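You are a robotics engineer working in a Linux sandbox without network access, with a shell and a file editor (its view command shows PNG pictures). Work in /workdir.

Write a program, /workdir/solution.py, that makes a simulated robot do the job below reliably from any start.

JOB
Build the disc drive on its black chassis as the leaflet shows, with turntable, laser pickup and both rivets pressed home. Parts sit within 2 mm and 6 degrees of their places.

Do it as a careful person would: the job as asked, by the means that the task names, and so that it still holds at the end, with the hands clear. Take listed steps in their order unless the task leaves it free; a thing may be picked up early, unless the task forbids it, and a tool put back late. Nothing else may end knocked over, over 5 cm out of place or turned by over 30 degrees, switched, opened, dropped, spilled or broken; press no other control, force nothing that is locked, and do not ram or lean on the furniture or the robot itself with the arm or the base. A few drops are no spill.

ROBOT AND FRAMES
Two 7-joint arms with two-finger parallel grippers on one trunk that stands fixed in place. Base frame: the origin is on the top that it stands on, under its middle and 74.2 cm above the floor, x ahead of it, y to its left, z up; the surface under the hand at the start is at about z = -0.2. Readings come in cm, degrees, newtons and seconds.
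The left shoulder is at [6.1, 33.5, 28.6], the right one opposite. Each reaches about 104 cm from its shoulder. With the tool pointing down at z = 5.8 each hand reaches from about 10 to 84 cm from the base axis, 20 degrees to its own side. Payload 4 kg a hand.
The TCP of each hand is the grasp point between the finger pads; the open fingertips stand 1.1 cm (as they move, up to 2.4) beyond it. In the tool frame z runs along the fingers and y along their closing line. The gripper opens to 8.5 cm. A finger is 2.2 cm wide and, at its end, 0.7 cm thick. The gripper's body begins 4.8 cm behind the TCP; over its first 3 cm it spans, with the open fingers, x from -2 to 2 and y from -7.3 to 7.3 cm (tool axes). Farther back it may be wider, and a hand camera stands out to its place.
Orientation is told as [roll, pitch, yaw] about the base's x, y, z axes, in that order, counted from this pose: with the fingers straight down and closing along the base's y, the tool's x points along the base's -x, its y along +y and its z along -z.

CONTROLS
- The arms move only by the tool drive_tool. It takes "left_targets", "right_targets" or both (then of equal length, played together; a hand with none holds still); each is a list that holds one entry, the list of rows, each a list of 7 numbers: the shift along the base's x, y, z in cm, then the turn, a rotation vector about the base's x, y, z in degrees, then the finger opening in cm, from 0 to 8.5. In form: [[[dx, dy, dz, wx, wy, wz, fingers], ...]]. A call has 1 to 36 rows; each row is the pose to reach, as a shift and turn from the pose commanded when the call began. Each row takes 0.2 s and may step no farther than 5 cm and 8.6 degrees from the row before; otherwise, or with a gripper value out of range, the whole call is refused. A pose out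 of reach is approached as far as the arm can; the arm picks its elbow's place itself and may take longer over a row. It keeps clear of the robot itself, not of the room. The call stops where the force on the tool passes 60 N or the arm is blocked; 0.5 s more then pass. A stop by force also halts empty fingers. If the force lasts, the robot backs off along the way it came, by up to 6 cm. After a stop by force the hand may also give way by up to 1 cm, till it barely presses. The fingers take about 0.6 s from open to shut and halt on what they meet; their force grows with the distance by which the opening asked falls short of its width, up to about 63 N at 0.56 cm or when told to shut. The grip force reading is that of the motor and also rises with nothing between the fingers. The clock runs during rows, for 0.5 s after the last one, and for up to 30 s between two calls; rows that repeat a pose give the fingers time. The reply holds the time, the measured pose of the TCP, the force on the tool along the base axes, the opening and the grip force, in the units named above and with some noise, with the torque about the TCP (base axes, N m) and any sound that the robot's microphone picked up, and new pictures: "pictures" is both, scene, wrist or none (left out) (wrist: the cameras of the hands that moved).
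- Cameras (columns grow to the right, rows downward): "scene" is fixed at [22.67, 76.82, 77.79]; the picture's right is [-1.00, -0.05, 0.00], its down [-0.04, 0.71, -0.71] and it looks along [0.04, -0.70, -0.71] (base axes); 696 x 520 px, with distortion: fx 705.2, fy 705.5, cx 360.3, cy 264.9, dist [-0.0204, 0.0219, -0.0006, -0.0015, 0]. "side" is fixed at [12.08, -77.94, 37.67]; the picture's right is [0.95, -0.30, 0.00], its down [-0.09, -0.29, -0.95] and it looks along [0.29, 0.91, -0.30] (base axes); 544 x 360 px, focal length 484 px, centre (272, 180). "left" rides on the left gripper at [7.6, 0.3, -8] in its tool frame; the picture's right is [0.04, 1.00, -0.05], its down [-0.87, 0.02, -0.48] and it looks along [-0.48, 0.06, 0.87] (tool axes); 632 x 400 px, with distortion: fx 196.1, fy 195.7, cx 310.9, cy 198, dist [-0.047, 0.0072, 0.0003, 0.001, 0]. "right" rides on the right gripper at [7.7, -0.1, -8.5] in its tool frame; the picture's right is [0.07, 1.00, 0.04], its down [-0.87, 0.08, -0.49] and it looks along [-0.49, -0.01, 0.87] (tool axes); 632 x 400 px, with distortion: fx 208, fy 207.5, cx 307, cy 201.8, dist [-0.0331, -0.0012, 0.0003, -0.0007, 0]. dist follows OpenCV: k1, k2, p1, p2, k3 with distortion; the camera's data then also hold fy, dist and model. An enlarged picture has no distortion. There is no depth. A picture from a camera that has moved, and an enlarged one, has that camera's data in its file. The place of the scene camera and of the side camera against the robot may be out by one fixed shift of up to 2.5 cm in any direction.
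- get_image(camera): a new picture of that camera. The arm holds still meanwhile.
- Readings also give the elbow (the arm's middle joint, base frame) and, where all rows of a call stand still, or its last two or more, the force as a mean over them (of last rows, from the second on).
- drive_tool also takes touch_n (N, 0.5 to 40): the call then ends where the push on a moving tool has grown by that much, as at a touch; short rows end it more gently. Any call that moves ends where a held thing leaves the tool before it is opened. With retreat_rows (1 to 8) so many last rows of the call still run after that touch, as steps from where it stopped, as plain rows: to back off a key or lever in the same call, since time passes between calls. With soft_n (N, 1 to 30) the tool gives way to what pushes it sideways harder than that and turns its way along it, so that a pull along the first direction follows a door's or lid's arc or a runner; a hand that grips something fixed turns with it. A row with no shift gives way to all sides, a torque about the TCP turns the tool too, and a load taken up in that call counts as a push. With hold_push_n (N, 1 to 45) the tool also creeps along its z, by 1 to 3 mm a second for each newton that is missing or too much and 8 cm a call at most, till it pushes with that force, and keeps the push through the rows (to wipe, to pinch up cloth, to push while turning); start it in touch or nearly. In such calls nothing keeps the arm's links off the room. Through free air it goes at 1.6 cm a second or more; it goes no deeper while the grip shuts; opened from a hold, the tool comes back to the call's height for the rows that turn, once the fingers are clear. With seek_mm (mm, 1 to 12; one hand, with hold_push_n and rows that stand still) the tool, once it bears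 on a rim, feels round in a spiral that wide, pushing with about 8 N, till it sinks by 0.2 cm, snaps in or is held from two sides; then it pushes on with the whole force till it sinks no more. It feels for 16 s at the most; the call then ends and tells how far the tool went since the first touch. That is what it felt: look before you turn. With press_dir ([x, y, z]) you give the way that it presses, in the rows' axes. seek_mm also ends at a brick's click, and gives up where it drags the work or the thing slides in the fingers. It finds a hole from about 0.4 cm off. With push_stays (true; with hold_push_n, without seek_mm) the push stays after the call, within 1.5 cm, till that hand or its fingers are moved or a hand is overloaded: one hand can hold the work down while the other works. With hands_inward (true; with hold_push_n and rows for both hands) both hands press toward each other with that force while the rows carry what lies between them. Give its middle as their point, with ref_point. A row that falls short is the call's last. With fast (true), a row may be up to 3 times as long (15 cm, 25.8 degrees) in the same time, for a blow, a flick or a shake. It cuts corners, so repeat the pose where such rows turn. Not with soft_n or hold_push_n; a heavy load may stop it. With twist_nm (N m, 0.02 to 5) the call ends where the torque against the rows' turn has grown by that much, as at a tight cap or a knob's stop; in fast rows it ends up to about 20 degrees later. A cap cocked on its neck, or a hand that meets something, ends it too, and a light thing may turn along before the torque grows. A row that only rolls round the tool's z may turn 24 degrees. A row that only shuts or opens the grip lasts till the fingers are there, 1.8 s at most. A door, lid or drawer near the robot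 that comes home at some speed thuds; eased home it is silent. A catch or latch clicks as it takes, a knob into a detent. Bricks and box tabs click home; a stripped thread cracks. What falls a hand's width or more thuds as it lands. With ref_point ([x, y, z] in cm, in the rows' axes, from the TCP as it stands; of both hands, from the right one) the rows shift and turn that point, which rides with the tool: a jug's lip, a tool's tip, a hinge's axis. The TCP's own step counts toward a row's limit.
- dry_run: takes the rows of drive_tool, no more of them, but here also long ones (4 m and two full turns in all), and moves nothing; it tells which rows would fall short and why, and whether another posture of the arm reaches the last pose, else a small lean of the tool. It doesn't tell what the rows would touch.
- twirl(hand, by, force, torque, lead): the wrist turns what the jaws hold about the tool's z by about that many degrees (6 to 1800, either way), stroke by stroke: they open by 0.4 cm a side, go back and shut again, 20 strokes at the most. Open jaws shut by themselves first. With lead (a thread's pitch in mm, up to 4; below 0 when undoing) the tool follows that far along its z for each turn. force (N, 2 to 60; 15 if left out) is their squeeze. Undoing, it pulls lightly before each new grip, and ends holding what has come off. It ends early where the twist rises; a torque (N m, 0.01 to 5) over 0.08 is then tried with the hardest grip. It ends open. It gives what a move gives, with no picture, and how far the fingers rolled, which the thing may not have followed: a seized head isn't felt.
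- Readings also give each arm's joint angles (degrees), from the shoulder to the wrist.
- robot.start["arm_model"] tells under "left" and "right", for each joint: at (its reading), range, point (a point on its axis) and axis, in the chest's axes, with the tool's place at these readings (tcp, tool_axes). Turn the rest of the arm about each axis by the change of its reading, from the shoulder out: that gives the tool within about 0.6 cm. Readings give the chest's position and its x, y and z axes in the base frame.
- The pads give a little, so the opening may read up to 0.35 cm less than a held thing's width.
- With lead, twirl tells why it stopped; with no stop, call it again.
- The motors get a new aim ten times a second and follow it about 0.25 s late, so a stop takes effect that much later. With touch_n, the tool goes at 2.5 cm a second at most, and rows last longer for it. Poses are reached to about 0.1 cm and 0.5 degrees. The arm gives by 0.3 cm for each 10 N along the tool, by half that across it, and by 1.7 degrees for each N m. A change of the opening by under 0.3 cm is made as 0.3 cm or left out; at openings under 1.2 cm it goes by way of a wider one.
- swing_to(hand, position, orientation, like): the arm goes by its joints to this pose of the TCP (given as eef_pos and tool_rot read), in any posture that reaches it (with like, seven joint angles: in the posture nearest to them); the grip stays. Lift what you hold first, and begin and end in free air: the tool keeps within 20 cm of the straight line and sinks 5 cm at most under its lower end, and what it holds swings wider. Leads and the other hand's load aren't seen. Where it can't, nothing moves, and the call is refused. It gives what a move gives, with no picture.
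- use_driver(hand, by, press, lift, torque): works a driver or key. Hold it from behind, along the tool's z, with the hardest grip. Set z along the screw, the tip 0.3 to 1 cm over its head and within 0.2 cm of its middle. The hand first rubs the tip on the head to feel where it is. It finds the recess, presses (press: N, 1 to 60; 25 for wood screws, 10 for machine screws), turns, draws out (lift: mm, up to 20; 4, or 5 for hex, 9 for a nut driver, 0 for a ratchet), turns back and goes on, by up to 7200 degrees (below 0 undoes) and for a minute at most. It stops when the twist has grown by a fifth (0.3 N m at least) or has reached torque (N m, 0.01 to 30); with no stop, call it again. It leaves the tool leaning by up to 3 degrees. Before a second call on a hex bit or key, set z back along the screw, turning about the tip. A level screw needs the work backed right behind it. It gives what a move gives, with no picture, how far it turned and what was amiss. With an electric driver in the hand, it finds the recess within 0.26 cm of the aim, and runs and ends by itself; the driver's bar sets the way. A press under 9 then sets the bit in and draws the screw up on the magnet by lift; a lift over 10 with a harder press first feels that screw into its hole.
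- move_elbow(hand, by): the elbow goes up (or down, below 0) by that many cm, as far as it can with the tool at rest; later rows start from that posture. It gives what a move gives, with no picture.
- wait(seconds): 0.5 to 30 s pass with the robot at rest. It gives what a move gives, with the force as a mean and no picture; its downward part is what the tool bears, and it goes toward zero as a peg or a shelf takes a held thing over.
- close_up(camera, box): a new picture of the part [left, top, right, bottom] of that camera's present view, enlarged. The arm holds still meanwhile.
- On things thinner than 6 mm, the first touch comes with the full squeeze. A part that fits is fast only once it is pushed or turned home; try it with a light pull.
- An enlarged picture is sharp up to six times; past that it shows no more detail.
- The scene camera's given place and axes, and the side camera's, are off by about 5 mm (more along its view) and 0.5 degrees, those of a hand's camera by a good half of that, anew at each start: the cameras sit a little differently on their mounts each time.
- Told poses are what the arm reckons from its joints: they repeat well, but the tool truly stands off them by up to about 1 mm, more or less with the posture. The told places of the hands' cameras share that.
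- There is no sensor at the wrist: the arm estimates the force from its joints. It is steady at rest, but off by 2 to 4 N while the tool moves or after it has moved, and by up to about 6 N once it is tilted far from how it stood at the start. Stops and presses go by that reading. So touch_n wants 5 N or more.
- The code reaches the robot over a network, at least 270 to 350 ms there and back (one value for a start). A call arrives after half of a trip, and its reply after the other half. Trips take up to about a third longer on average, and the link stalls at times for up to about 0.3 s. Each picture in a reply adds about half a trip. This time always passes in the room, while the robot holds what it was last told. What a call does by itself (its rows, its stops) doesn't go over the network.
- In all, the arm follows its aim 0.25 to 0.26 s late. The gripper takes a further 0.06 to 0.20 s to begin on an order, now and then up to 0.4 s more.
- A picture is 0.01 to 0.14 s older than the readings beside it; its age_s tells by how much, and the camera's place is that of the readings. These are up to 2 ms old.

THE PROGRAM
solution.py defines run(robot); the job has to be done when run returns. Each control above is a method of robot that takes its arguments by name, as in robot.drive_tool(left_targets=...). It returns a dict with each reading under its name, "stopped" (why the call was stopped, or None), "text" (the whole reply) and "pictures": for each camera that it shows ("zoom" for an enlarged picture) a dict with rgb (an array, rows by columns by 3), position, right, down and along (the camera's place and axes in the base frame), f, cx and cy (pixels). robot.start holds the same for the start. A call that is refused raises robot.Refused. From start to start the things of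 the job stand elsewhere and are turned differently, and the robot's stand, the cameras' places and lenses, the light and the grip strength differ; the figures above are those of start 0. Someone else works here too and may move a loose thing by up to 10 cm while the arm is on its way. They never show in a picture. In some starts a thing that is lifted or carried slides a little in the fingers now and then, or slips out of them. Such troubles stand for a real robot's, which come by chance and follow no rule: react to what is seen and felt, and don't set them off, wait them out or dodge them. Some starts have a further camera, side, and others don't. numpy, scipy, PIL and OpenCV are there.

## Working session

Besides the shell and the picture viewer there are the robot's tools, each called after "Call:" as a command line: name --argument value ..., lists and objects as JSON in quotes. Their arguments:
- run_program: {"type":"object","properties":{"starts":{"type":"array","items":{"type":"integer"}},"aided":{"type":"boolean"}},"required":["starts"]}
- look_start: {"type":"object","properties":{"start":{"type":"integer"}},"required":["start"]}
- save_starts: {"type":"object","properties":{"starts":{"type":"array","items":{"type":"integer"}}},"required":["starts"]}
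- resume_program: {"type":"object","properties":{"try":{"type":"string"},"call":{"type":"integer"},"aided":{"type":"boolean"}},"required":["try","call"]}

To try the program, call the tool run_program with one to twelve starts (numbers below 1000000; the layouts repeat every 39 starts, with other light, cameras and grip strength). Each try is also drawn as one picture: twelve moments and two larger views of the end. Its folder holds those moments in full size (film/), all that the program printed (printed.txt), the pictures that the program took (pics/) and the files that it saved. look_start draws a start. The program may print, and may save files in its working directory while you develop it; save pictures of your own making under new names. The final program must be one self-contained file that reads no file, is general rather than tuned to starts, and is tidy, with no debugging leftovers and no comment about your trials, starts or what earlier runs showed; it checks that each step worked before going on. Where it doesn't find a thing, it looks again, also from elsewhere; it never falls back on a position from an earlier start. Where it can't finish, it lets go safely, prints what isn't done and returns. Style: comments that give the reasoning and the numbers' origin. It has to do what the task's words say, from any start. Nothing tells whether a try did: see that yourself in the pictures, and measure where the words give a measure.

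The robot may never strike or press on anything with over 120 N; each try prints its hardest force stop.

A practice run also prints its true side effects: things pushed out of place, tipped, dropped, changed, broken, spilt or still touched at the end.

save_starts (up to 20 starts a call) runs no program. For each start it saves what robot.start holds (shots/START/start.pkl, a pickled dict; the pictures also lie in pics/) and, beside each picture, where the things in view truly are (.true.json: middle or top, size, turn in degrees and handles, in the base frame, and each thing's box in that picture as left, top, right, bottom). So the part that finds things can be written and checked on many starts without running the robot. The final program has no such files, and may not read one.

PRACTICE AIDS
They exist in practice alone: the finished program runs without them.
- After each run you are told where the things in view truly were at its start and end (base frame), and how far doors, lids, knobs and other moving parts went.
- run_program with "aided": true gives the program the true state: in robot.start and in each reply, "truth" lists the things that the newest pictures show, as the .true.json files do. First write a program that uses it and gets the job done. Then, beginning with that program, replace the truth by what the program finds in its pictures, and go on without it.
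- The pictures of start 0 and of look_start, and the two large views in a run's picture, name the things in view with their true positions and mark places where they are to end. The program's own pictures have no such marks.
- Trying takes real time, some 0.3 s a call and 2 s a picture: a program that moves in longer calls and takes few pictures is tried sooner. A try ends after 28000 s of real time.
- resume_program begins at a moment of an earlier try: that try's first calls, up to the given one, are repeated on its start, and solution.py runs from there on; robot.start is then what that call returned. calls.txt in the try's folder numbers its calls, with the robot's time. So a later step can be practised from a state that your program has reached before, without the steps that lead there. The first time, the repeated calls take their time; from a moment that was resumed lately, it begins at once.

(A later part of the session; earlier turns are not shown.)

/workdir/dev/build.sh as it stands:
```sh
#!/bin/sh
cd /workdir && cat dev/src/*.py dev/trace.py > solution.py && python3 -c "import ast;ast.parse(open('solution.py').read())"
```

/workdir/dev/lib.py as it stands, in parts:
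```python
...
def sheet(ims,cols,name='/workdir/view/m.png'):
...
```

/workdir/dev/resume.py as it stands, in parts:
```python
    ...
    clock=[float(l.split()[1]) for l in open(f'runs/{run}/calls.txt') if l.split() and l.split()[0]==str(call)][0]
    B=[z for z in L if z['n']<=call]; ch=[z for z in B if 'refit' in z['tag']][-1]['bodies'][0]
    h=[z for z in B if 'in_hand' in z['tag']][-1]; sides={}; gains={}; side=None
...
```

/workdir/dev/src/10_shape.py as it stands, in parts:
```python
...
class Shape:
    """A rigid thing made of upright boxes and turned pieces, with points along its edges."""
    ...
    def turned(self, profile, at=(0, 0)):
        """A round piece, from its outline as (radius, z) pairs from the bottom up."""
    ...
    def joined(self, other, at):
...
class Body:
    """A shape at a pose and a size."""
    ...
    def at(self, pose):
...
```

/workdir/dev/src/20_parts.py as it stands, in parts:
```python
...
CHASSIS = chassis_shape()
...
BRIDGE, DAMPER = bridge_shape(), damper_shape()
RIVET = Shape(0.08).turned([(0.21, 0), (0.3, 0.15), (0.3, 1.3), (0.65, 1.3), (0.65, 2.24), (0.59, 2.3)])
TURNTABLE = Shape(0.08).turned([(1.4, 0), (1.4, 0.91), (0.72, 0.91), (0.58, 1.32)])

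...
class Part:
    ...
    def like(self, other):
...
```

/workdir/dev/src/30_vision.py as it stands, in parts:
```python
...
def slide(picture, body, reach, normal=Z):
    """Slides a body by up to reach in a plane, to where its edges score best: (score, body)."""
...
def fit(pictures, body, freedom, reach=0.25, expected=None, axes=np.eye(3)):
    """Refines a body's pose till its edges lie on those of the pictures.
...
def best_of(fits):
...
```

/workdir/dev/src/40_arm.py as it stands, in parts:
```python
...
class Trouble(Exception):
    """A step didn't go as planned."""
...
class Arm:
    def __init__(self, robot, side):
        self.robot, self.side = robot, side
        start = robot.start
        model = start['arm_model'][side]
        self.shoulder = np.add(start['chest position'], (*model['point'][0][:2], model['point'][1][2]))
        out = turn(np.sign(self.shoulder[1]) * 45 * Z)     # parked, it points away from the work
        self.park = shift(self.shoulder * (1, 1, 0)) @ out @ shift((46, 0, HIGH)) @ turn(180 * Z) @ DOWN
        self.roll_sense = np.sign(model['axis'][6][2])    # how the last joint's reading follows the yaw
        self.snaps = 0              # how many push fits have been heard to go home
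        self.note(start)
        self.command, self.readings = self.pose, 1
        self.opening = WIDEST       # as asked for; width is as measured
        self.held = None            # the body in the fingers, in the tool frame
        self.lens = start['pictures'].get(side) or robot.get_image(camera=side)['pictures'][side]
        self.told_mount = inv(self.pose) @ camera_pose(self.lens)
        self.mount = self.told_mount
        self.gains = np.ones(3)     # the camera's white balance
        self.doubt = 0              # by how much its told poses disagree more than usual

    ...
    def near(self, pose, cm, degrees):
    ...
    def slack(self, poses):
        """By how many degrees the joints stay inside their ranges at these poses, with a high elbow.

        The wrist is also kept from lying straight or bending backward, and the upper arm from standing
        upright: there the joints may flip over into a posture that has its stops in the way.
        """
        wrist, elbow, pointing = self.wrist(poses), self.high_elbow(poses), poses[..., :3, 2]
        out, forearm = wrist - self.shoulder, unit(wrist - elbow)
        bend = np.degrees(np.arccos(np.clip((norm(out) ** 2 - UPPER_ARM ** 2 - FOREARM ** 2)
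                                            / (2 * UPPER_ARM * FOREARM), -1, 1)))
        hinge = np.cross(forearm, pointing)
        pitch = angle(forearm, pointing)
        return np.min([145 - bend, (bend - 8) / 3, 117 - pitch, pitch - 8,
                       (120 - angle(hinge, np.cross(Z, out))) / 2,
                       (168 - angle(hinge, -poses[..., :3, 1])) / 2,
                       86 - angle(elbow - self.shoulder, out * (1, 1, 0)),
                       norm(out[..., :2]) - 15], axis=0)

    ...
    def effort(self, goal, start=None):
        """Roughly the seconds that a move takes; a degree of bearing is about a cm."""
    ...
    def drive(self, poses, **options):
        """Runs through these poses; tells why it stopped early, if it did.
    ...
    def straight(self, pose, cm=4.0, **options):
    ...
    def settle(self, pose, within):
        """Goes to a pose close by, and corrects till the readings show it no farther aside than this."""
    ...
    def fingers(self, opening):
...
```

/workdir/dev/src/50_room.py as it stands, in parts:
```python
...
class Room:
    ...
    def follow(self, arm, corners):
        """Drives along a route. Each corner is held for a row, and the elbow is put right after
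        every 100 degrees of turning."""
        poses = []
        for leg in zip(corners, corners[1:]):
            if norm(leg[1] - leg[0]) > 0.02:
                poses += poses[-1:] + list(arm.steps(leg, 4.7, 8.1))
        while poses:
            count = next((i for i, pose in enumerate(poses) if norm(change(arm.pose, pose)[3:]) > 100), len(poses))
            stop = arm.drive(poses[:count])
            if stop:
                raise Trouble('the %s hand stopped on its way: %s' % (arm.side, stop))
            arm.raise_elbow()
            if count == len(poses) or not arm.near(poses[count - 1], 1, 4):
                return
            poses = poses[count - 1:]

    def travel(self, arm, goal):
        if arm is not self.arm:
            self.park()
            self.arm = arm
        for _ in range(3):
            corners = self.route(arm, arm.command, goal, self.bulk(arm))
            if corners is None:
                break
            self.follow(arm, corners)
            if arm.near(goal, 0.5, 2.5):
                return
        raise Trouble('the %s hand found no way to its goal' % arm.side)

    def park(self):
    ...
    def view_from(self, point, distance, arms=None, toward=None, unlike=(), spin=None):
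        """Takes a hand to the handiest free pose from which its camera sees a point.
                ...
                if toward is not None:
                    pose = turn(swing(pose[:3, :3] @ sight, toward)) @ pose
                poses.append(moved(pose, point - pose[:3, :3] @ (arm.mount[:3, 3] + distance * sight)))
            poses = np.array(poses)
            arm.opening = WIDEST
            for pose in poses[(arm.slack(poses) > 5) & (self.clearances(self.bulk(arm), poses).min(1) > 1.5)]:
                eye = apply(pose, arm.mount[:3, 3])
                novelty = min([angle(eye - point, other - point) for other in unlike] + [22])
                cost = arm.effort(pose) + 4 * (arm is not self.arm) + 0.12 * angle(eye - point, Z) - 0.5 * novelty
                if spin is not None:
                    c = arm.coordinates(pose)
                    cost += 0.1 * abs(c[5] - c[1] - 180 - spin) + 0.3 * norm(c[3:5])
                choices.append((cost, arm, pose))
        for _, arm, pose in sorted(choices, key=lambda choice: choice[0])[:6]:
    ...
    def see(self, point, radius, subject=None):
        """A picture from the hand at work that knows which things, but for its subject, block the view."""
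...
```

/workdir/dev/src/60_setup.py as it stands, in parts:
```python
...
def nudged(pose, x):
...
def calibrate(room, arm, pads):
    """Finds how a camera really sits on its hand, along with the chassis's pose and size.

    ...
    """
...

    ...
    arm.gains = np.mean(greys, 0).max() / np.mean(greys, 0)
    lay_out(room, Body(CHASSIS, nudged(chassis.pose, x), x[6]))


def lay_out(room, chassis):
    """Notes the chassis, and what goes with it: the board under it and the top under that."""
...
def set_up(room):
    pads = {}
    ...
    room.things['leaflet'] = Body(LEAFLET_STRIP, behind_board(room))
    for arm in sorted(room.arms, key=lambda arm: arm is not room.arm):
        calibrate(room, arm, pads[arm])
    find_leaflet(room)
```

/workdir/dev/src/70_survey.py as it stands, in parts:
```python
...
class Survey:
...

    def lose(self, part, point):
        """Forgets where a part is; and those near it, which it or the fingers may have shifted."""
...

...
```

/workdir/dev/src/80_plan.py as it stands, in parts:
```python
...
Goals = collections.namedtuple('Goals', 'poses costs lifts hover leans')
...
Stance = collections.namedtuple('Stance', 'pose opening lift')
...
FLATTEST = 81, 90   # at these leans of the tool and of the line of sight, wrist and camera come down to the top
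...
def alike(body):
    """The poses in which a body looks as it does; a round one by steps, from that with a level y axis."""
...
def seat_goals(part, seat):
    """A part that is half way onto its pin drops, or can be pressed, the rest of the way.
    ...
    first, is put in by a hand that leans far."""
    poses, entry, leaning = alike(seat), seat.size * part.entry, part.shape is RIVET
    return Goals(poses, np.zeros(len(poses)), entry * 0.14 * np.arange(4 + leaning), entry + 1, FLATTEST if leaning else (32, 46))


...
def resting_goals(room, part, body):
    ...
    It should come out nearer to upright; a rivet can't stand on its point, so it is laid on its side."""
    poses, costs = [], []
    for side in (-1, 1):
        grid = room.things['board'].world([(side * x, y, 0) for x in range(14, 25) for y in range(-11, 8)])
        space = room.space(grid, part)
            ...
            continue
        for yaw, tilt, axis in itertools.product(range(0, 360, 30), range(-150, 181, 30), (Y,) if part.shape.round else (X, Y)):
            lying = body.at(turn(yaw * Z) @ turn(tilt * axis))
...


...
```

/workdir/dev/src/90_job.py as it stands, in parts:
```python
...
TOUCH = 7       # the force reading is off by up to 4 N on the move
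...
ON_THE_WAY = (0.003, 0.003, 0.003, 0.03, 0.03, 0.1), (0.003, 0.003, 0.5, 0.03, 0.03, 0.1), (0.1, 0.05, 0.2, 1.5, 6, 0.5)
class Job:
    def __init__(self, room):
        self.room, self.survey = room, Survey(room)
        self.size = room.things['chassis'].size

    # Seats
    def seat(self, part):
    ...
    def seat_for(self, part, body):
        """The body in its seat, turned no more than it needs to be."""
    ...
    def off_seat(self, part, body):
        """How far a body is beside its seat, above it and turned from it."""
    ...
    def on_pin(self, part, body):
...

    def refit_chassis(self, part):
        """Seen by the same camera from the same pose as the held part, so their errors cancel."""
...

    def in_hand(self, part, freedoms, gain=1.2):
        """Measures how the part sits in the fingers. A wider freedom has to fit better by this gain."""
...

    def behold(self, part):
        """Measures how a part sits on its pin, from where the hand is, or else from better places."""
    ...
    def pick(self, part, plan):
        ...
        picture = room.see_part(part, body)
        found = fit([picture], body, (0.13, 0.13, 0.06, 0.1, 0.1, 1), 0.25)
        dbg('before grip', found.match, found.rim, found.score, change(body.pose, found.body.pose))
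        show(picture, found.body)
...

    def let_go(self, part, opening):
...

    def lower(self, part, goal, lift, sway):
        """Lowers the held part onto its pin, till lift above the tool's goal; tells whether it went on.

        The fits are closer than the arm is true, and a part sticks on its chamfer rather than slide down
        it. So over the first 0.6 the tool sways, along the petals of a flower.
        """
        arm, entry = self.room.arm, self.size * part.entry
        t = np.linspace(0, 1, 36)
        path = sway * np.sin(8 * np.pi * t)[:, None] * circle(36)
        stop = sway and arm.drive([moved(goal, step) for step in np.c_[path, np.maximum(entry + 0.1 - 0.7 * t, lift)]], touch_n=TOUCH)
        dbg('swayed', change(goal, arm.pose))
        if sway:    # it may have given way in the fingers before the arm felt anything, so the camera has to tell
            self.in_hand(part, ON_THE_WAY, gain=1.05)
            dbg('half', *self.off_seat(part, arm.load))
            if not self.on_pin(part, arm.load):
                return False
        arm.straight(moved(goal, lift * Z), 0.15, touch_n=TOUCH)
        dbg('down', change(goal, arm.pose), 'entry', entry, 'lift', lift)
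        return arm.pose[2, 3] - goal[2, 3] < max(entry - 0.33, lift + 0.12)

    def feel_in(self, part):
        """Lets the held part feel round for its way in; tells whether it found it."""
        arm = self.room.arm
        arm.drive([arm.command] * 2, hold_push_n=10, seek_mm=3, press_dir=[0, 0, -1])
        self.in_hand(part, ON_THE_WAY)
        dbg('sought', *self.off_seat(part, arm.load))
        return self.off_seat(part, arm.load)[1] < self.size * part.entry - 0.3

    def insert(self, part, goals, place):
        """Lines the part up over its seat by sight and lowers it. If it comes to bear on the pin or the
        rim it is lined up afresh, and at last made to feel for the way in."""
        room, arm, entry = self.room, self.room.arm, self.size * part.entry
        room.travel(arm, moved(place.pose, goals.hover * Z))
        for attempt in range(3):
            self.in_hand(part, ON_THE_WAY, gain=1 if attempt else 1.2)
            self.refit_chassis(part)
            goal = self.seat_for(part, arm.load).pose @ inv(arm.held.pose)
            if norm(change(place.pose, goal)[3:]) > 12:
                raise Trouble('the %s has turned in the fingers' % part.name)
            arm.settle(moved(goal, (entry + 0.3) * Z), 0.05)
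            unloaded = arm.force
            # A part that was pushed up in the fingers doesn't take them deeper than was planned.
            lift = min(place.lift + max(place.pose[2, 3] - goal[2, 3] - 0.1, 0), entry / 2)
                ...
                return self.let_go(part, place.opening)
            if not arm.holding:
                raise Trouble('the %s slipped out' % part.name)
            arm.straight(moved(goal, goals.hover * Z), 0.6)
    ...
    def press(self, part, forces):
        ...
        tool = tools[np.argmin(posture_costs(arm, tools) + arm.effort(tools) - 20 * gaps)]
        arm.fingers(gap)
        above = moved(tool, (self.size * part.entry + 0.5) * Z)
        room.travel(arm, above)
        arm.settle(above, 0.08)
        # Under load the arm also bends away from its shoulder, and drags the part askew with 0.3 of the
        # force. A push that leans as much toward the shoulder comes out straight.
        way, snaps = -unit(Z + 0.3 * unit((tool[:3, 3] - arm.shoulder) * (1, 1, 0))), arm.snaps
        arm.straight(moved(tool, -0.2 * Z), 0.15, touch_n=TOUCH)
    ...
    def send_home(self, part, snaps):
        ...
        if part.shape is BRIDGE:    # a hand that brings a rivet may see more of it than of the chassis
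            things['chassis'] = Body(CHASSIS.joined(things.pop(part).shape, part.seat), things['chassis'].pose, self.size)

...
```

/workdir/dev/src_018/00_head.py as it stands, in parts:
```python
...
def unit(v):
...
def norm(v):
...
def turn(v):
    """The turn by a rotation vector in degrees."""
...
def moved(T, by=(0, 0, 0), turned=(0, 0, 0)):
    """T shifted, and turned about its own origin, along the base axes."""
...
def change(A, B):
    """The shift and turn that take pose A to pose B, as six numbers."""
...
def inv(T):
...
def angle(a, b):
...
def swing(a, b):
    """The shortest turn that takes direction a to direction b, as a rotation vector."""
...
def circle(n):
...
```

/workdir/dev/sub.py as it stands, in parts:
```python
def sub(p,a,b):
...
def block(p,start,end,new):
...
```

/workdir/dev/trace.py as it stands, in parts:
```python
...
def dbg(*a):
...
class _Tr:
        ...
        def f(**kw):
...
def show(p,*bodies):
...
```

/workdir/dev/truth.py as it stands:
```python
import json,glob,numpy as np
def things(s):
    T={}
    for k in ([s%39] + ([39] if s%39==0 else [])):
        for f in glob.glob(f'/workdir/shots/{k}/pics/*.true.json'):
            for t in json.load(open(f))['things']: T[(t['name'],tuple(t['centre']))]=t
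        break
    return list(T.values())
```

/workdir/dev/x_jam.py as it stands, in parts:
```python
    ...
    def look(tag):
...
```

```bash
cd /workdir && cp -r dev/src dev/src_019b && cat > /tmp/e.py <<'E'
exec(open('dev/sub.py').read())
sub('40',"117 - pitch, pitch - 8,","117 - pitch, pitch - 16,")
sub('50',"every 100 degrees of turning","every 70 degrees of turning")
sub('50',"[3:]) > 100), len(poses))","[3:]) > 70), len(poses))")
sub('50',"""            if arm.near(goal, 0.5, 2.5):
                return
        raise""","""            if arm.near(goal, 0.5, 2.5):
                return
        arm.doubt += 0.5
        raise""")
sub('40',"self.doubt = 0              # by how much its told poses disagree more than usual","self.doubt = 0              # grows if its told poses disagree, or it falls short of its goals")
sub('50',"""cost = arm.effort(pose) + 4 * (arm is not self.arm) + 0.12 * angle(eye - point, Z) - 0.5 * novelty""",
"""cost = arm.effort(pose) + 4 * (arm is not self.arm) + 6 * arm.doubt + 0.12 * angle(eye - point, Z) - 0.5 * novelty""")
sub('60',"""    lay_out(room, Body(CHASSIS, nudged(chassis.pose, x), x[6]))
""","""    return Body(CHASSIS, nudged(chassis.pose, x), x[6])
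""")
sub('60',"""Finds how a camera really sits on its hand, along with the chassis's pose and size.""","""Finds how a camera really sits on its hand; gives the chassis, whose pose and size come with that.""")
sub('60',"""    for arm in sorted(room.arms, key=lambda arm: arm is not room.arm):
        calibrate(room, arm, pads[arm])
""","""    seen = {}
    for arm in sorted(room.arms, key=lambda arm: arm is not room.arm):
        seen[arm] = calibrate(room, arm, pads[arm])
        lay_out(room, seen[min(seen, key=lambda arm: arm.doubt)])
""")
sub('20',"""TURNTABLE = Shape""","""RIVET_HOLE = Shape(0.04).turned([(0.335, 1.29), (0.335, 1.3)])      # its mouth, in the frame of a seated rivet
TURNTABLE = Shape""")
sub('80',"""    return Goals(poses, np.zeros(len(poses)), entry * 0.14 * np.arange(4 + leaning), entry + 1, FLATTEST if leaning else (32, 46))""",
"""    if part.shape is RIVET:     # it hovers high enough for its hole to show
        return Goals(poses, np.zeros(len(poses)), entry * 0.14 * np.arange(5), entry + 1.5, FLATTEST)
    return Goals(poses, np.zeros(len(poses)), entry * 0.14 * np.arange(4), entry + 1, (32, 46))""")
sub('80',"poses, entry, leaning = alike(seat), seat.size * part.entry, part.shape is RIVET","poses, entry = alike(seat), seat.size * part.entry")
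sub('80',"""    poses, costs = [], []
    for side in (-1, 1):""","""    poses, costs = [], []
    tilts = (-120, -90, -60, 60, 90, 120) if part.shape is RIVET else range(-150, 181, 30)
    for side in (-1, 1):""")
sub('80',"range(0, 360, 30), range(-150, 181, 30), (Y,)","range(0, 360, 30), tilts, (Y,)")
sub('70',"""    def lose(self, part, point):""","""    def choose(self, part, point):
        \"\"\"Of two loose parts that are alike, makes the one nearer to a point this part: it may be in the way.\"\"\"
        things = self.room.things
        if part in things:
            twin = min((other for other in self.loose if other.like(part) and other in things),
                       key=lambda other: norm(things[other].middle - point))
            things[part], things[twin] = things[twin], things[part]

    def lose(self, part, point):""")
sub('90',"""        self.size = room.things['chassis'].size
""","""        self.chassis = room.things['chassis']       # as it was last seen well
        self.size = self.chassis.size
""")
block('90',"    def refit_chassis(self, part):","    def in_hand(self",'''    def sight_seat(self, part):
        """Measures the seat with the same camera from the same pose as the held part, so their errors
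        cancel. A hand that leans over with a rivet hides most of the chassis, but sees the hole itself."""
        room = self.room
        load = [room.arm.load] if room.arm.held else []
        picture = room.see(self.seat(part).middle, 9, 'chassis')
        picture.blockers += load
        found = fit([picture], self.chassis, (0.3, 0.3, 0.1, 0.1, 0.1, 1), 0.25)
        dbg('chassis', found.match, found.score, change(self.chassis.pose, found.body.pose))
        show(picture, found.body)
        if found.score > 130:
            self.chassis = found.body
        room.things['chassis'] = self.chassis
        if load and part.shape is RIVET:
            hole = Body(RIVET_HOLE, self.seat(part).pose, self.size)
            picture = room.arm.look(hole.middle, 2)
            picture.blockers, sight = load, unit(picture.eye - hole.middle)
            found = fit([picture], slide(picture, hole, 0.25, sight)[1], (0.1, 0.1, *[0.001] * 4), 0.1,
                        axes=turn(swing(Z, sight))[:3, :3])
            dbg('hole', found.match, found.score, found.body.middle - hole.middle, angle(sight, Z))
            show(picture, found.body)
            if found.match > 0.6 and angle(sight, Z) < 70:
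                room.things['chassis'] = self.chassis.at(moved(self.chassis.pose, found.body.middle - hole.middle))

''')
sub('90',"self.refit_chassis(part)","self.sight_seat(part)")
sub('90',"""            things['chassis'] = Body(CHASSIS.joined(things.pop(part).shape, part.seat), things['chassis'].pose, self.size)""",
"""            things['chassis'] = self.chassis = Body(CHASSIS.joined(things.pop(part).shape, part.seat), self.chassis.pose, self.size)""")
sub('90',"""        found = fit([picture], body, (0.13, 0.13, 0.06, 0.1, 0.1, 1), 0.25)
""","""        freedom = (0.13, 0.13, 0.06, 0.1, 0.1, 1)
        found = fit([picture], body, freedom)
        if found.match < 0.45:      # the two arms may disagree by more than a fit reaches
            found = best_of([found, fit([picture], slide(picture, body, 0.7)[1], freedom)])
""")
block('90',"    def lower(self, part, goal, lift, sway):","    def feel_in(self",'''    def lower(self, part, goal, lift, sway):
        """Lowers the held part onto its pin, till lift above the tool's goal; tells whether it went on.

        The fits are closer than the arm is true, and a part sticks on its chamfer rather than slide down
        it. So over the first 0.6 the tool may sway by 0.15, along the petals of a flower.
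        """
        arm, entry = self.room.arm, self.size * part.entry
        if sway:
            t = np.linspace(0, 1, 36)
            path = np.c_[0.15 * np.sin(8 * np.pi * t)[:, None] * circle(36), np.maximum(entry + 0.1 - 0.7 * t, lift)]
            arm.drive([moved(goal, step) for step in path], touch_n=TOUCH)
            dbg('swayed', change(goal, arm.pose))
            self.in_hand(part, ON_THE_WAY, gain=1.05)   # it may give way in the fingers before the arm feels it
            dbg('half', *self.off_seat(part, arm.load))
            if not self.on_pin(part, arm.load):
                return False
        target = moved(goal, lift * Z)
        for _ in range(3):      # the arm gives way to the drag of a tight fit, so what is left is asked for again
            touched = arm.straight(target, 0.15, touch_n=TOUCH)
            above = arm.pose[2, 3] - goal[2, 3]
            target = moved(arm.command, (lift - above) * Z)
            if touched or above < lift + 0.12:
                break
        dbg('down', change(goal, arm.pose), 'entry', entry, 'lift', lift)
        return above < max(entry - 0.33, lift + 0.12)

    def ease(self, unloaded):
        """Takes the push off the held part, since a light one that is let go under load springs away.
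        It falls by about 25 N to the cm."""
        arm = self.room.arm
        for _ in range(3):
            push = arm.force[2] - unloaded
            dbg('load', push)
            if push < 3.5:
                return
            arm.straight(moved(arm.command, push / 25 * Z), 0.15)

''')
block('90',"            unloaded = arm.force\n","            if not arm.holding:\n                raise Trouble('the %s slipped",'''            unloaded = arm.force[2]
            # A part that was pushed up in the fingers doesn't take them deeper than was planned.
            lift = min(place.lift + max(place.pose[2, 3] - goal[2, 3] - 0.1, 0), entry / 2)
            sway = attempt or part.shape in (RIVET, DAMPER)
            if self.lower(part, goal, lift, sway) or attempt == 2 and not part.soft and self.feel_in(part):
                self.ease(unloaded)
                return self.let_go(part, place.opening)
''')
sub('90',"""        arm.fingers(gap)
        above = moved(tool, (self.size * part.entry + 0.5) * Z)
        room.travel(arm, above)
        arm.settle(above, 0.08)
""","""        arm.fingers(gap)
        hover = (self.size * part.entry + 0.5) * Z
        room.travel(arm, moved(tool, hover))
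        self.sight_seat(part)
        tool = moved(tool, self.seat(part).middle - seat.middle)
        arm.settle(moved(tool, hover), 0.08)
""")
E
python /tmp/e.py; cat dev/sub.py; sed -i "s/'refit' in z\['tag'\]/('refit' in z['tag'] or 'sight_seat' in z['tag'] and len(z['px'][0])>150)/" dev/resume.py; cat > dev/x_ins.py <<'E'
def experiment(job,part):
    arm=job.room.arm; goals=seat_goals(part,job.seat(part)); dbg('== rivet x 0'); job.chassis=job.room.things['chassis']
    pose=job.seat_for(part,arm.load).pose@inv(arm.held.pose)
    arm.straight(moved(arm.pose,1.8*Z),0.5)
    job.insert(part,goals,Stance(pose,arm.width+1,0.62)); job.behold(part)
E
python dev/resume.py dev/x_ins.py 019_start122:394 019_start136:360
```

```text
def sub(p,a,b):
    import glob
    p=glob.glob(f'/workdir/dev/src/{p}*')[0] if p[0].isdigit() else p
    s=open(p).read(); assert s.count(a)==1,(p,a,s.count(a)); open(p,'w').write(s.replace(a,b))
def block(p,start,end,new):
    "replace from start up to (not including) end"
    import glob
    p=glob.glob(f'/workdir/dev/src/{p}*')[0] if p[0].isdigit() else p
    s=open(p).read(); assert s.count(start)==1,(p,start,s.count(start)); i=s.index(start); j=s.index(end,i+1) if end else len(s); open(p,'w').write(s[:i]+new+s[j:])
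```

Call:
resume_program --try "019_start122" --call 394

```text
start 122: the program ran to its end; ended at 718 s after 15 calls; force stops 0; side effects: none; picture: runs/026_start122/film.png
truly, at the start (base frame, cm): rubber damper middle [21.3, 16.1, 0.9], turned 12.0 degrees; rubber damper middle [29.1, 20.2, 0.9], turned -173.0 degrees; rubber damper middle [25.5, 15.2, 0.9], turned 67.0 degrees; rubber damper middle [32.2, 25.8, 0.0], turned -141.0 degrees; motor frame middle [35.0, -24.7, 1.1], turned -108.0 degrees; large gear middle [44.1, 21.4, 1.1], turned -73.0 degrees; double gear middle [41.0, 16.9, 1.4], turned 175.0 degrees; belt pulley middle [17.3, -5.9, 1.3], turned 85.0 degrees; clamp bridge middle [20.0, -20.5, 0.7], turned 176.0 degrees; disc clamper middle [41.2, 8.9, 1.2], turned -106.0 degrees; laser pickup middle [25.2, -27.6, 0.9], turned 178.0 degrees; disc turntable middle [28.8, -33.8, 0.0], turned 150.0 degrees; push rivet middle [29.9, 12.8, 0.8], turned 174.0 degrees; push rivet middle [12.9, -16.4, 0.4], turned 73.0 degrees; drive chassis middle [30.5, -3.1, 3.1], turned -94.0 degrees; disc drive leaflet middle [55.5, -9.3, 12.2], turned -93.0 degrees
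truly, at the end (base frame, cm): rubber damper middle [31.9, -10.3, 2.0], turned -140.0 degrees; motor frame middle [30.3, -5.8, 3.5], turned -94.0 degrees; large gear middle [27.7, 3.0, 2.3], turned -66.0 degrees; double gear middle [30.7, 4.0, 2.5], turned 176.0 degrees; belt pulley middle [33.1, 2.6, 3.2], turned 87.0 degrees; clamp bridge middle [30.5, -3.1, 5.9], turned -94.0 degrees; laser pickup middle [30.2, -7.3, 4.2], turned -94.0 degrees; push rivet middle [35.3, -3.3, 6.7], turned -97.0 degrees; push rivet middle [12.9, -16.4, 0.4], turned 73.0 degrees; drive chassis middle [30.5, -3.1, 3.1], turned -94.0 degrees; teal job board middle [29.5, -3.0, 0.6], turned -94.0 degrees; disc drive leaflet middle [55.5, -9.3, 12.2], turned -93.0 degrees; polishing cloth middle [22.7, 51.5, 0.8], its own corners [[19.9, 63.3, -0.6], [23.5, 54.7, -0.6], [34.9, 40.8, -0.6], [15.0, 47.4, -0.6]], 35% lying open
```

```bash
cd /workdir && dev/span 026_start122 0 100 200; tail -5 runs/026_start122/printed.txt
```

```text
lay_out [30.44 -3.22 0.24] -94.12 0.95 [0.3 0.46 0.22 0.04 -0.37 0.05] [1 1.05 1.03]
== rivet x 0
  #3 r 4  [34.55 -1.63 9.36] [0.9 78.2 113.9] F [-3.2 1.3 -1] w 1.22 22.2  
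  #4 r 1  [34.54 -1.64 9.85] [0.9 78.2 113.9] F [-2.8 0.3 -0.2] w 1.22 22.2  
in hand 0.49 0.6 8.75 [0 0 0 0 0 0]
in hand 0.45 0.62 7.39 [0 0 -0.02 0.01 0 0]
in hand 0.61 0.77 22.36 [0.01 -0.07 -0.22 2.86 1.85 0]
chassis 0.56 80.51 [0.01 0.02 -0.04 0.05 0.02 0.08]
hole 0.97 37.74 [0.02 0.03 -0.01] 31.54
  #8 r 2  [34.5 -1.44 8.68] [-5.5 81.3 107.5] F [-3.6 0.8 -1.4] w 1.22 22.2  
  #9 r 36 {'touch_n': 7} [34.47 -1.37 7.93] [-5.7 81.4 107.3] F [-2.2 -0.2 3.8] w 1.22 21.9  
swayed [-0.01 0.03 0.77 0.25 -0.29 -0.08]
in hand 0.55 0.68 16.58 [0 0 0 0 0 0]
in hand 0.55 0.7 17.34 [0 0 0 0 0 0]
in hand 0.58 0.7 18.52 [0.02 -0.05 -0.06 0.02 0.1 0]
half 0.05 0.71 0.32
  #11 r 1 {'touch_n': 7} [34.48 -1.36 7.9] [-4.1 81.5 108.9] F [-2.2 -0.3 5.1] w 1.22 22.2  
down [0 0.04 0.74 0.08 -0.1 -0.06] entry 1.24 lift 0.62
load 6.5
  #12 r 2  [34.48 -1.36 7.98] [-3.8 81.6 109.2] F [-2 -0.5 0.4] w 1.22 22  
load 1.8
  #13 r 1  [34.47 -1.36 8.01] [-3.9 81.5 109.1] F [-2 -0.3 -0.1] w 2.24 0.1  
  #14 r 3  [34.51 -1.38 11.54] [-3.9 81.5 109.1] F [-2.5 0.7 -1.1] w 2.24 0.1  
behold 0.63 0.9 18.01 [0 0 0.55 3.71 1.58 0]
```

```bash
cd /workdir && cat > dev/x_tru.py <<'E'
def experiment(job,part):
    arm=job.room.arm; goals=seat_goals(part,job.seat(part)); dbg('== rivet x 0'); job.chassis=job.room.things['chassis']
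    def tru(tag):
        r=arm.robot.get_image(camera=arm.side)
        for t in r.get('truth',[]):
            if 'rivet' in t['name'] and t['centre'][2]>4 or tag=='start' and 'bridge' in t['name']: dbg('TRUE',tag,{k:v for k,v in t.items() if k not in('box','name','handles')}, arm.held and arm.load.middle)
    tru('start')
    pose=job.seat_for(part,arm.load).pose@inv(arm.held.pose)
    arm.straight(moved(arm.pose,1.8*Z),0.5); tru('hover'); job.in_hand(part,ON_THE_WAY); tru('fitted')
    e=job.ease
    def ease(u): tru('down'); e(u); tru('eased')
    job.ease=ease
    job.insert(part,goals,Stance(pose,arm.width+1,0.62)); job.behold(part); tru('end')
    for tw in (unit(np.array([0,-1,-0.5])),):
        job.room.view_from(job.seat(part).middle,14,[arm],toward=tw); p=job.room.see(job.seat(part).middle+Z,2); show(p,job.room.things[part])
E
python dev/resume.py dev/x_tru.py 019_start122:394 019_start136:360
```

```text
(no output)
```

Call:
resume_program --try "019_start122" --call 394 --aided true

```text
start 122: the program crashed; ended at 732 s after 28 calls; force stops 0; side effects: none; picture: runs/027_start122/film.png
truly, at the start (base frame, cm): rubber damper middle [21.3, 16.1, 0.9], turned 12.0 degrees; rubber damper middle [29.1, 20.2, 0.9], turned -173.0 degrees; rubber damper middle [25.5, 15.2, 0.9], turned 67.0 degrees; rubber damper middle [32.2, 25.8, 0.0], turned -141.0 degrees; motor frame middle [35.0, -24.7, 1.1], turned -108.0 degrees; large gear middle [44.1, 21.4, 1.1], turned -73.0 degrees; double gear middle [41.0, 16.9, 1.4], turned 175.0 degrees; belt pulley middle [17.3, -5.9, 1.3], turned 85.0 degrees; clamp bridge middle [20.0, -20.5, 0.7], turned 176.0 degrees; disc clamper middle [41.2, 8.9, 1.2], turned -106.0 degrees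; laser pickup middle [25.2, -27.6, 0.9], turned 178.0 degrees; disc turntable middle [28.8, -33.8, 0.0], turned 150.0 degrees; push rivet middle [29.9, 12.8, 0.8], turned 174.0 degrees; push rivet middle [12.9, -16.4, 0.4], turned 73.0 degrees; drive chassis middle [30.5, -3.1, 3.1], turned -94.0 degrees; disc drive leaflet middle [55.5, -9.3, 12.2], turned -93.0 degrees
truly, at the end (base frame, cm): rubber damper middle [28.7, -1.2, 2.0], turned 98.0 degrees; rubber damper middle [32.5, -1.5, 2.0], turned -109.0 degrees; rubber damper middle [31.9, -10.3, 2.0], turned -140.0 degrees; motor frame middle [30.3, -5.8, 3.5], turned -94.0 degrees; large gear middle [27.7, 3.0, 2.3], turned -66.0 degrees; double gear middle [30.7, 4.0, 2.5], turned 176.0 degrees; belt pulley middle [33.1, 2.6, 3.2], turned 87.0 degrees; clamp bridge middle [30.5, -3.1, 5.9], turned -94.0 degrees; disc clamper middle [30.4, -3.1, 6.0], turned -29.0 degrees; laser pickup middle [30.2, -7.3, 4.2], turned -94.0 degrees; disc turntable middle [30.5, -3.1, 4.3], turned 113.0 degrees; push rivet middle [34.9, -2.5, 6.4], turned -148.0 degrees; push rivet middle [12.9, -16.4, 0.4], turned 73.0 degrees; drive chassis middle [30.5, -3.1, 3.1], turned -94.0 degrees; teal job board middle [29.5, -3.0, 0.6], turned -94.0 degrees; disc drive leaflet middle [55.5, -9.3, 12.2], turned -93.0 degrees
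Traceback (most recent call last):
  File "solution.py", line 2093, in run
    try: _run(_Tr(robot))
         ~~~~^^^^^^^^^^^^
  File "solution.py", line 2124, in _run
    experiment(job,part)
    ~~~~~~~~~~^^^^^^^^^^
  File "solution.py", line 2109, in experiment
    job.insert(part,goals,Stance(pose,arm.width+1,0.62)); job.behold(part); tru('end')
                                                          ~~~~~~~~~~^^^^^^
  File "solution.py", line 1756, in behold
    raise Trouble("the %s didn't stay in its seat" % part.name)
<run_path>.Trouble: the rear rivet didn't stay in its seat
```

```bash
cd /workdir && dev/span 027_start122 0 100 260 | grep -av '^in hand'; tail -5 runs/027_start122/printed.txt; python - <<'E'
exec(open('/workdir/dev/lib.py').read())
P=load('027_start122'); sheet([cv2.resize((255*(p.rgb[...,::-1]/255)**0.8).astype(np.uint8),None,fx=2.5,fy=2.5,interpolation=cv2.INTER_CUBIC) for p in P[-2:]],2)
E
```

```text
lay_out [30.44 -3.22 0.24] -94.12 0.95 [0.3 0.46 0.22 0.04 -0.37 0.05] [1 1.05 1.03]
== rivet x 0
TRUE start {'centre': [30.5 -3.1 5.9] 'size': [4.2 11.8 1] 'yaw': -94 'tilt': 0 'foot_top_z': [5.4 6.4]} [35.44 -3.58 6.49]
TRUE start {'centre': [35.4 -3.5 6.5] 'size': [1.2 1.2 2.2] 'yaw': -97 'tilt': 0 'foot_top_z': [5.4 7.6]} [35.44 -3.58 6.49]
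  #4 r 4  [34.54 -1.64 9.4] [0.9 78.2 114] F [-3.5 -0.3 -1.3] w 1.22 22.2  
TRUE hover {'centre': [35.4 -3.5 7.9] 'size': [1.2 1.2 2.2] 'yaw': -97 'tilt': 0 'foot_top_z': [6.8 9]} [35.36 -3.59 7.94]
TRUE fitted {'centre': [35.4 -3.5 7.9] 'size': [1.2 1.2 2.2] 'yaw': -97 'tilt': 0 'foot_top_z': [6.8 9]} [35.36 -3.59 7.91]
  #8 r 1  [34.54 -1.64 9.84] [0.8 78.2 113.8] F [-1.6 0.2 -1.7] w 1.22 22.6  
chassis 0.56 84.99 [-0.01 -0.01 -0.05 0.04 0.03 0.01]
hole 0.97 42.04 [0 0.01 0] 31.53
  #12 r 2  [34.5 -1.41 8.68] [-2.5 81.6 110.5] F [-1.6 0.9 0.7] w 1.22 21.9  
  #13 r 36 {'touch_n': 7} [34.47 -1.41 7.91] [-2.4 81.7 110.6] F [-4.3 0.6 4.4] w 1.22 22  
swayed [0 0.01 0.75 0.03 -0.16 -0.01]
half 0.02 0.7 0.15
  #15 r 1 {'touch_n': 7} [34.47 -1.41 7.91] [-2.8 81.7 110.2] F [-3.4 0.6 5] w 1.22 21.5  
  #16 r 1 {'touch_n': 7} [34.47 -1.4 7.88] [-3.1 81.8 109.9] F [-3.4 0.8 6.3] w 1.22 22  
down [0 0.02 0.72 -0.03 -0.29 -0.02] entry 1.24 lift 0.62
TRUE down {'centre': [35.3 -3.3 6.5] 'size': [1.2 1.2 2.2] 'yaw': -97 'tilt': 3 'foot_top_z': [5.4 7.7]} [35.39 -3.56 6.35]
load 5.6
  #18 r 2  [34.47 -1.41 7.92] [-2.4 81.7 110.7] F [-2.9 0.7 2.2] w 1.22 22.1  
load 1.5
TRUE eased {'centre': [35.3 -3.3 6.6] 'size': [1.2 1.2 2.2] 'yaw': -97 'tilt': 3 'foot_top_z': [5.4 7.7]} [35.39 -3.56 6.38]
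  #20 r 1  [34.48 -1.4 7.78] [-2.3 81.6 110.7] F [-3.6 0.9 0.1] w 2.24 0.1  
  #21 r 3  [34.5 -1.47 11.15] [-2.2 81.6 110.8] F [-2.7 0.7 -0.7] w 2.24 0  
behold 0.15 0.19 -20.06 [0 0 0.48 6.39 -4.88 0.01]
  #23 r 12  [32.42 1.89 12.68] [21.4 15.9 150.2] F [-1.2 -1.3 -1.2] w 8.53 0  
  #24 r 2  [32.27 2.18 12.82] [19.2 10.7 151.6] F [-2 0.1 0.2] w 8.53 0.1  
behold 0.16 0.21 -33.34 [0.01 0 -0.46 9.54 10.78 -0.04]
  #26 r 10  [31.38 -6.23 14.1] [-22 0 179.9] F [-1.5 0.6 -1.8] w 8.53 0  
  #27 r move_ 1 {'by': 2.5012301942506383} [31.33 -6.22 14.06] [-22 -0.2 179.9] F [-0.2 0.4 -0.7] w 8.53 0.1  
behold 0.12 0.06 -38.81 [0 0 -0.17 1.44 -2.4 0.01]
    job.insert(part,goals,Stance(pose,arm.width+1,0.62)); job.behold(part); tru('end')
                                                          ~~~~~~~~~~^^^^^^
  File "solution.py", line 1756, in behold
    raise Trouble("the %s didn't stay in its seat" % part.name)
<run_path>.Trouble: the rear rivet didn't stay in its seat
```

View /workdir/view/m.png

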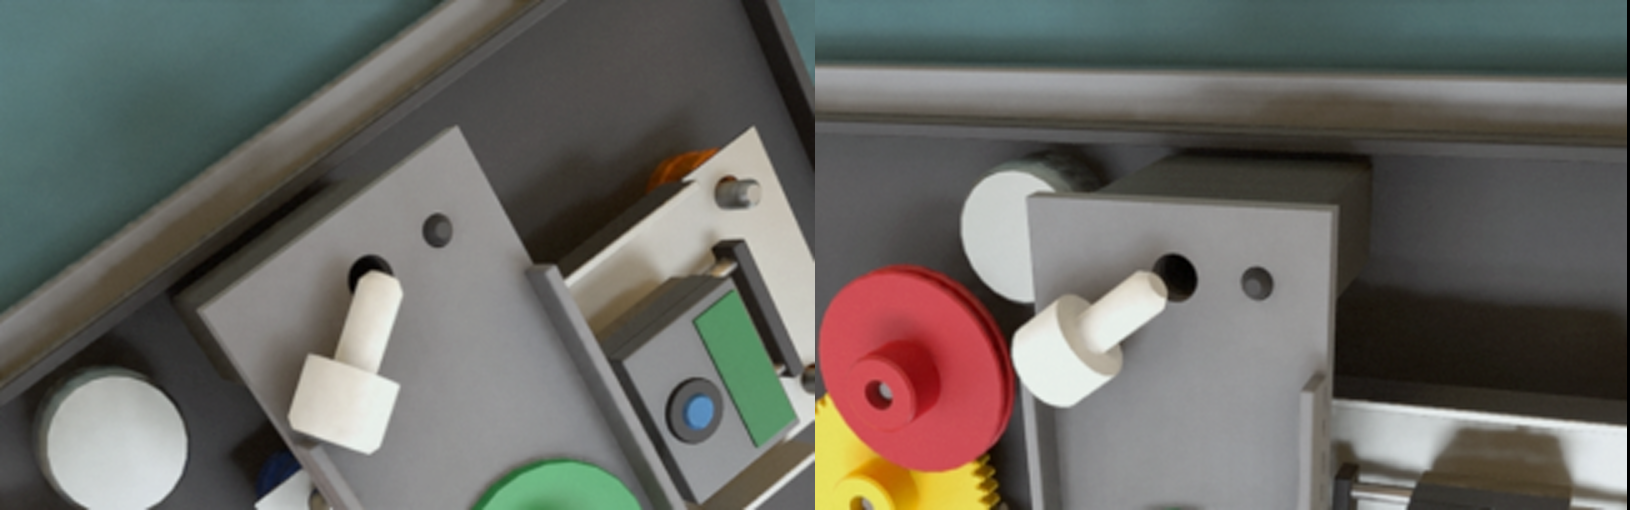

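```bash
cd /workdir && cat > dev/presses.py <<'E'
import glob,re,sys
for r in sorted(glob.glob('/workdir/runs/%s*/log.txt'%sys.argv[1])):
    out='';d=False
    for l in open(r,errors='ignore'):
        if l.startswith('=='): d='rivet' in l; s=r.split('start')[1][:-8]+' '+l.split()[1][0]+' '
        if not d: continue
        m=re.match(r'  #.*?(\{.*?\})? (\[[^\]]*\]) \[[^\]]*\] F (\[[^\]]*\])',l)
        if m: z=eval(m.group(2))[2]; F=eval(m.group(3))[2]
        if l.startswith('plan True'): s+='L%d '%float(l.split()[5])
        if l.startswith('down'): s+='d%s '%l.split()[3][:-1]
        if l.startswith('touched'): z0=z-float(l.split()[3][:-1]); s+='T%.2f(%d) '%(z-z0,F)
        if 'hold_push' in l and 'seek' not in l: s+='%.2f(%d)%s '%(z-z0,F,'S'*('snap' in l))
        if l.startswith('pressed'): print(s)
E
python dev/presses.py 019
```

```text
117 r L71 d0.61 T0.70(3) 0.64(12) 0.49(22) 0.04(29)S 
117 f L41 d0.94 T1.03(2) 0.70(9) 0.46(21) 0.05(31)S 
118 r L77 d0.44 T0.47(0) 0.14(9)S 
118 f L77 d0.63 T0.45(0) 0.03(10)S 
121 r L77 d0.61 T0.55(2) 0.12(4)S 
121 f L72 d0.56 T0.35(0) -0.07(10)S 
122 r L0 d1.11 d0.6 T0.73(0) 0.64(12) 0.52(22) 0.05(32)S 
124 r L72 d1.35 d0.86 T0.85(0) 0.59(10) 0.03(15)S 
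124 f L66 d1.21 d1.03 T1.19(0) 1.16(12) 1.15(24) 1.11(33) 1.11(41) 1.10(48) 
124 f L0 d0.63 T0.60(0) 0.53(12) 0.04(22)S 
125 r L72 d1.56 d0.8 T0.45(0) 0.03(8)S 
125 f L77 d0.51 T0.52(2) 0.37(11) -0.09(21)S 
130 r L77 d0.84 T0.85(-1) 0.57(12) 0.09(17)S 
130 f L72 d0.89 T0.91(1) 0.68(8) 0.51(21) 0.14(28)S 
131 r L18 d0.62 T0.70(0) 0.64(13) 0.12(18)S 
131 f L71 d1.18 d1.15 d1.16 T0.53(2) 0.50(11) -0.01(19)S 
136 r L71 d0.79 T0.71(1) 0.58(12) 0.22(16) 0.03(33)S 
136 f L66 d0.86 T1.00(1) 0.98(12) 0.96(22) 0.95(34) 0.93(42) 0.92(49) 
136 f L77 d1.05 d0.98 d0.98 T0.46(0) 0.42(14) -0.05(17)S 
147 r L78 d0.76 T0.67(0) 0.60(12) 0.43(21) -0.04(28)S 
147 f L71 d1.19 d0.82 T0.93(1) 0.63(10) 0.41(21) -0.04(28)S 
87 r L77 d0.95 T0.90(1) 0.64(7) 0.38(20) -0.03(26)S 
98 r L71 d0.81 T1.08(2) 0.81(10) 0.44(20) 0.18(29) -0.08(41)S 
98 f L35 d0.96 T1.14(2) 0.97(11) 0.56(21) 0.06(25)S 
```

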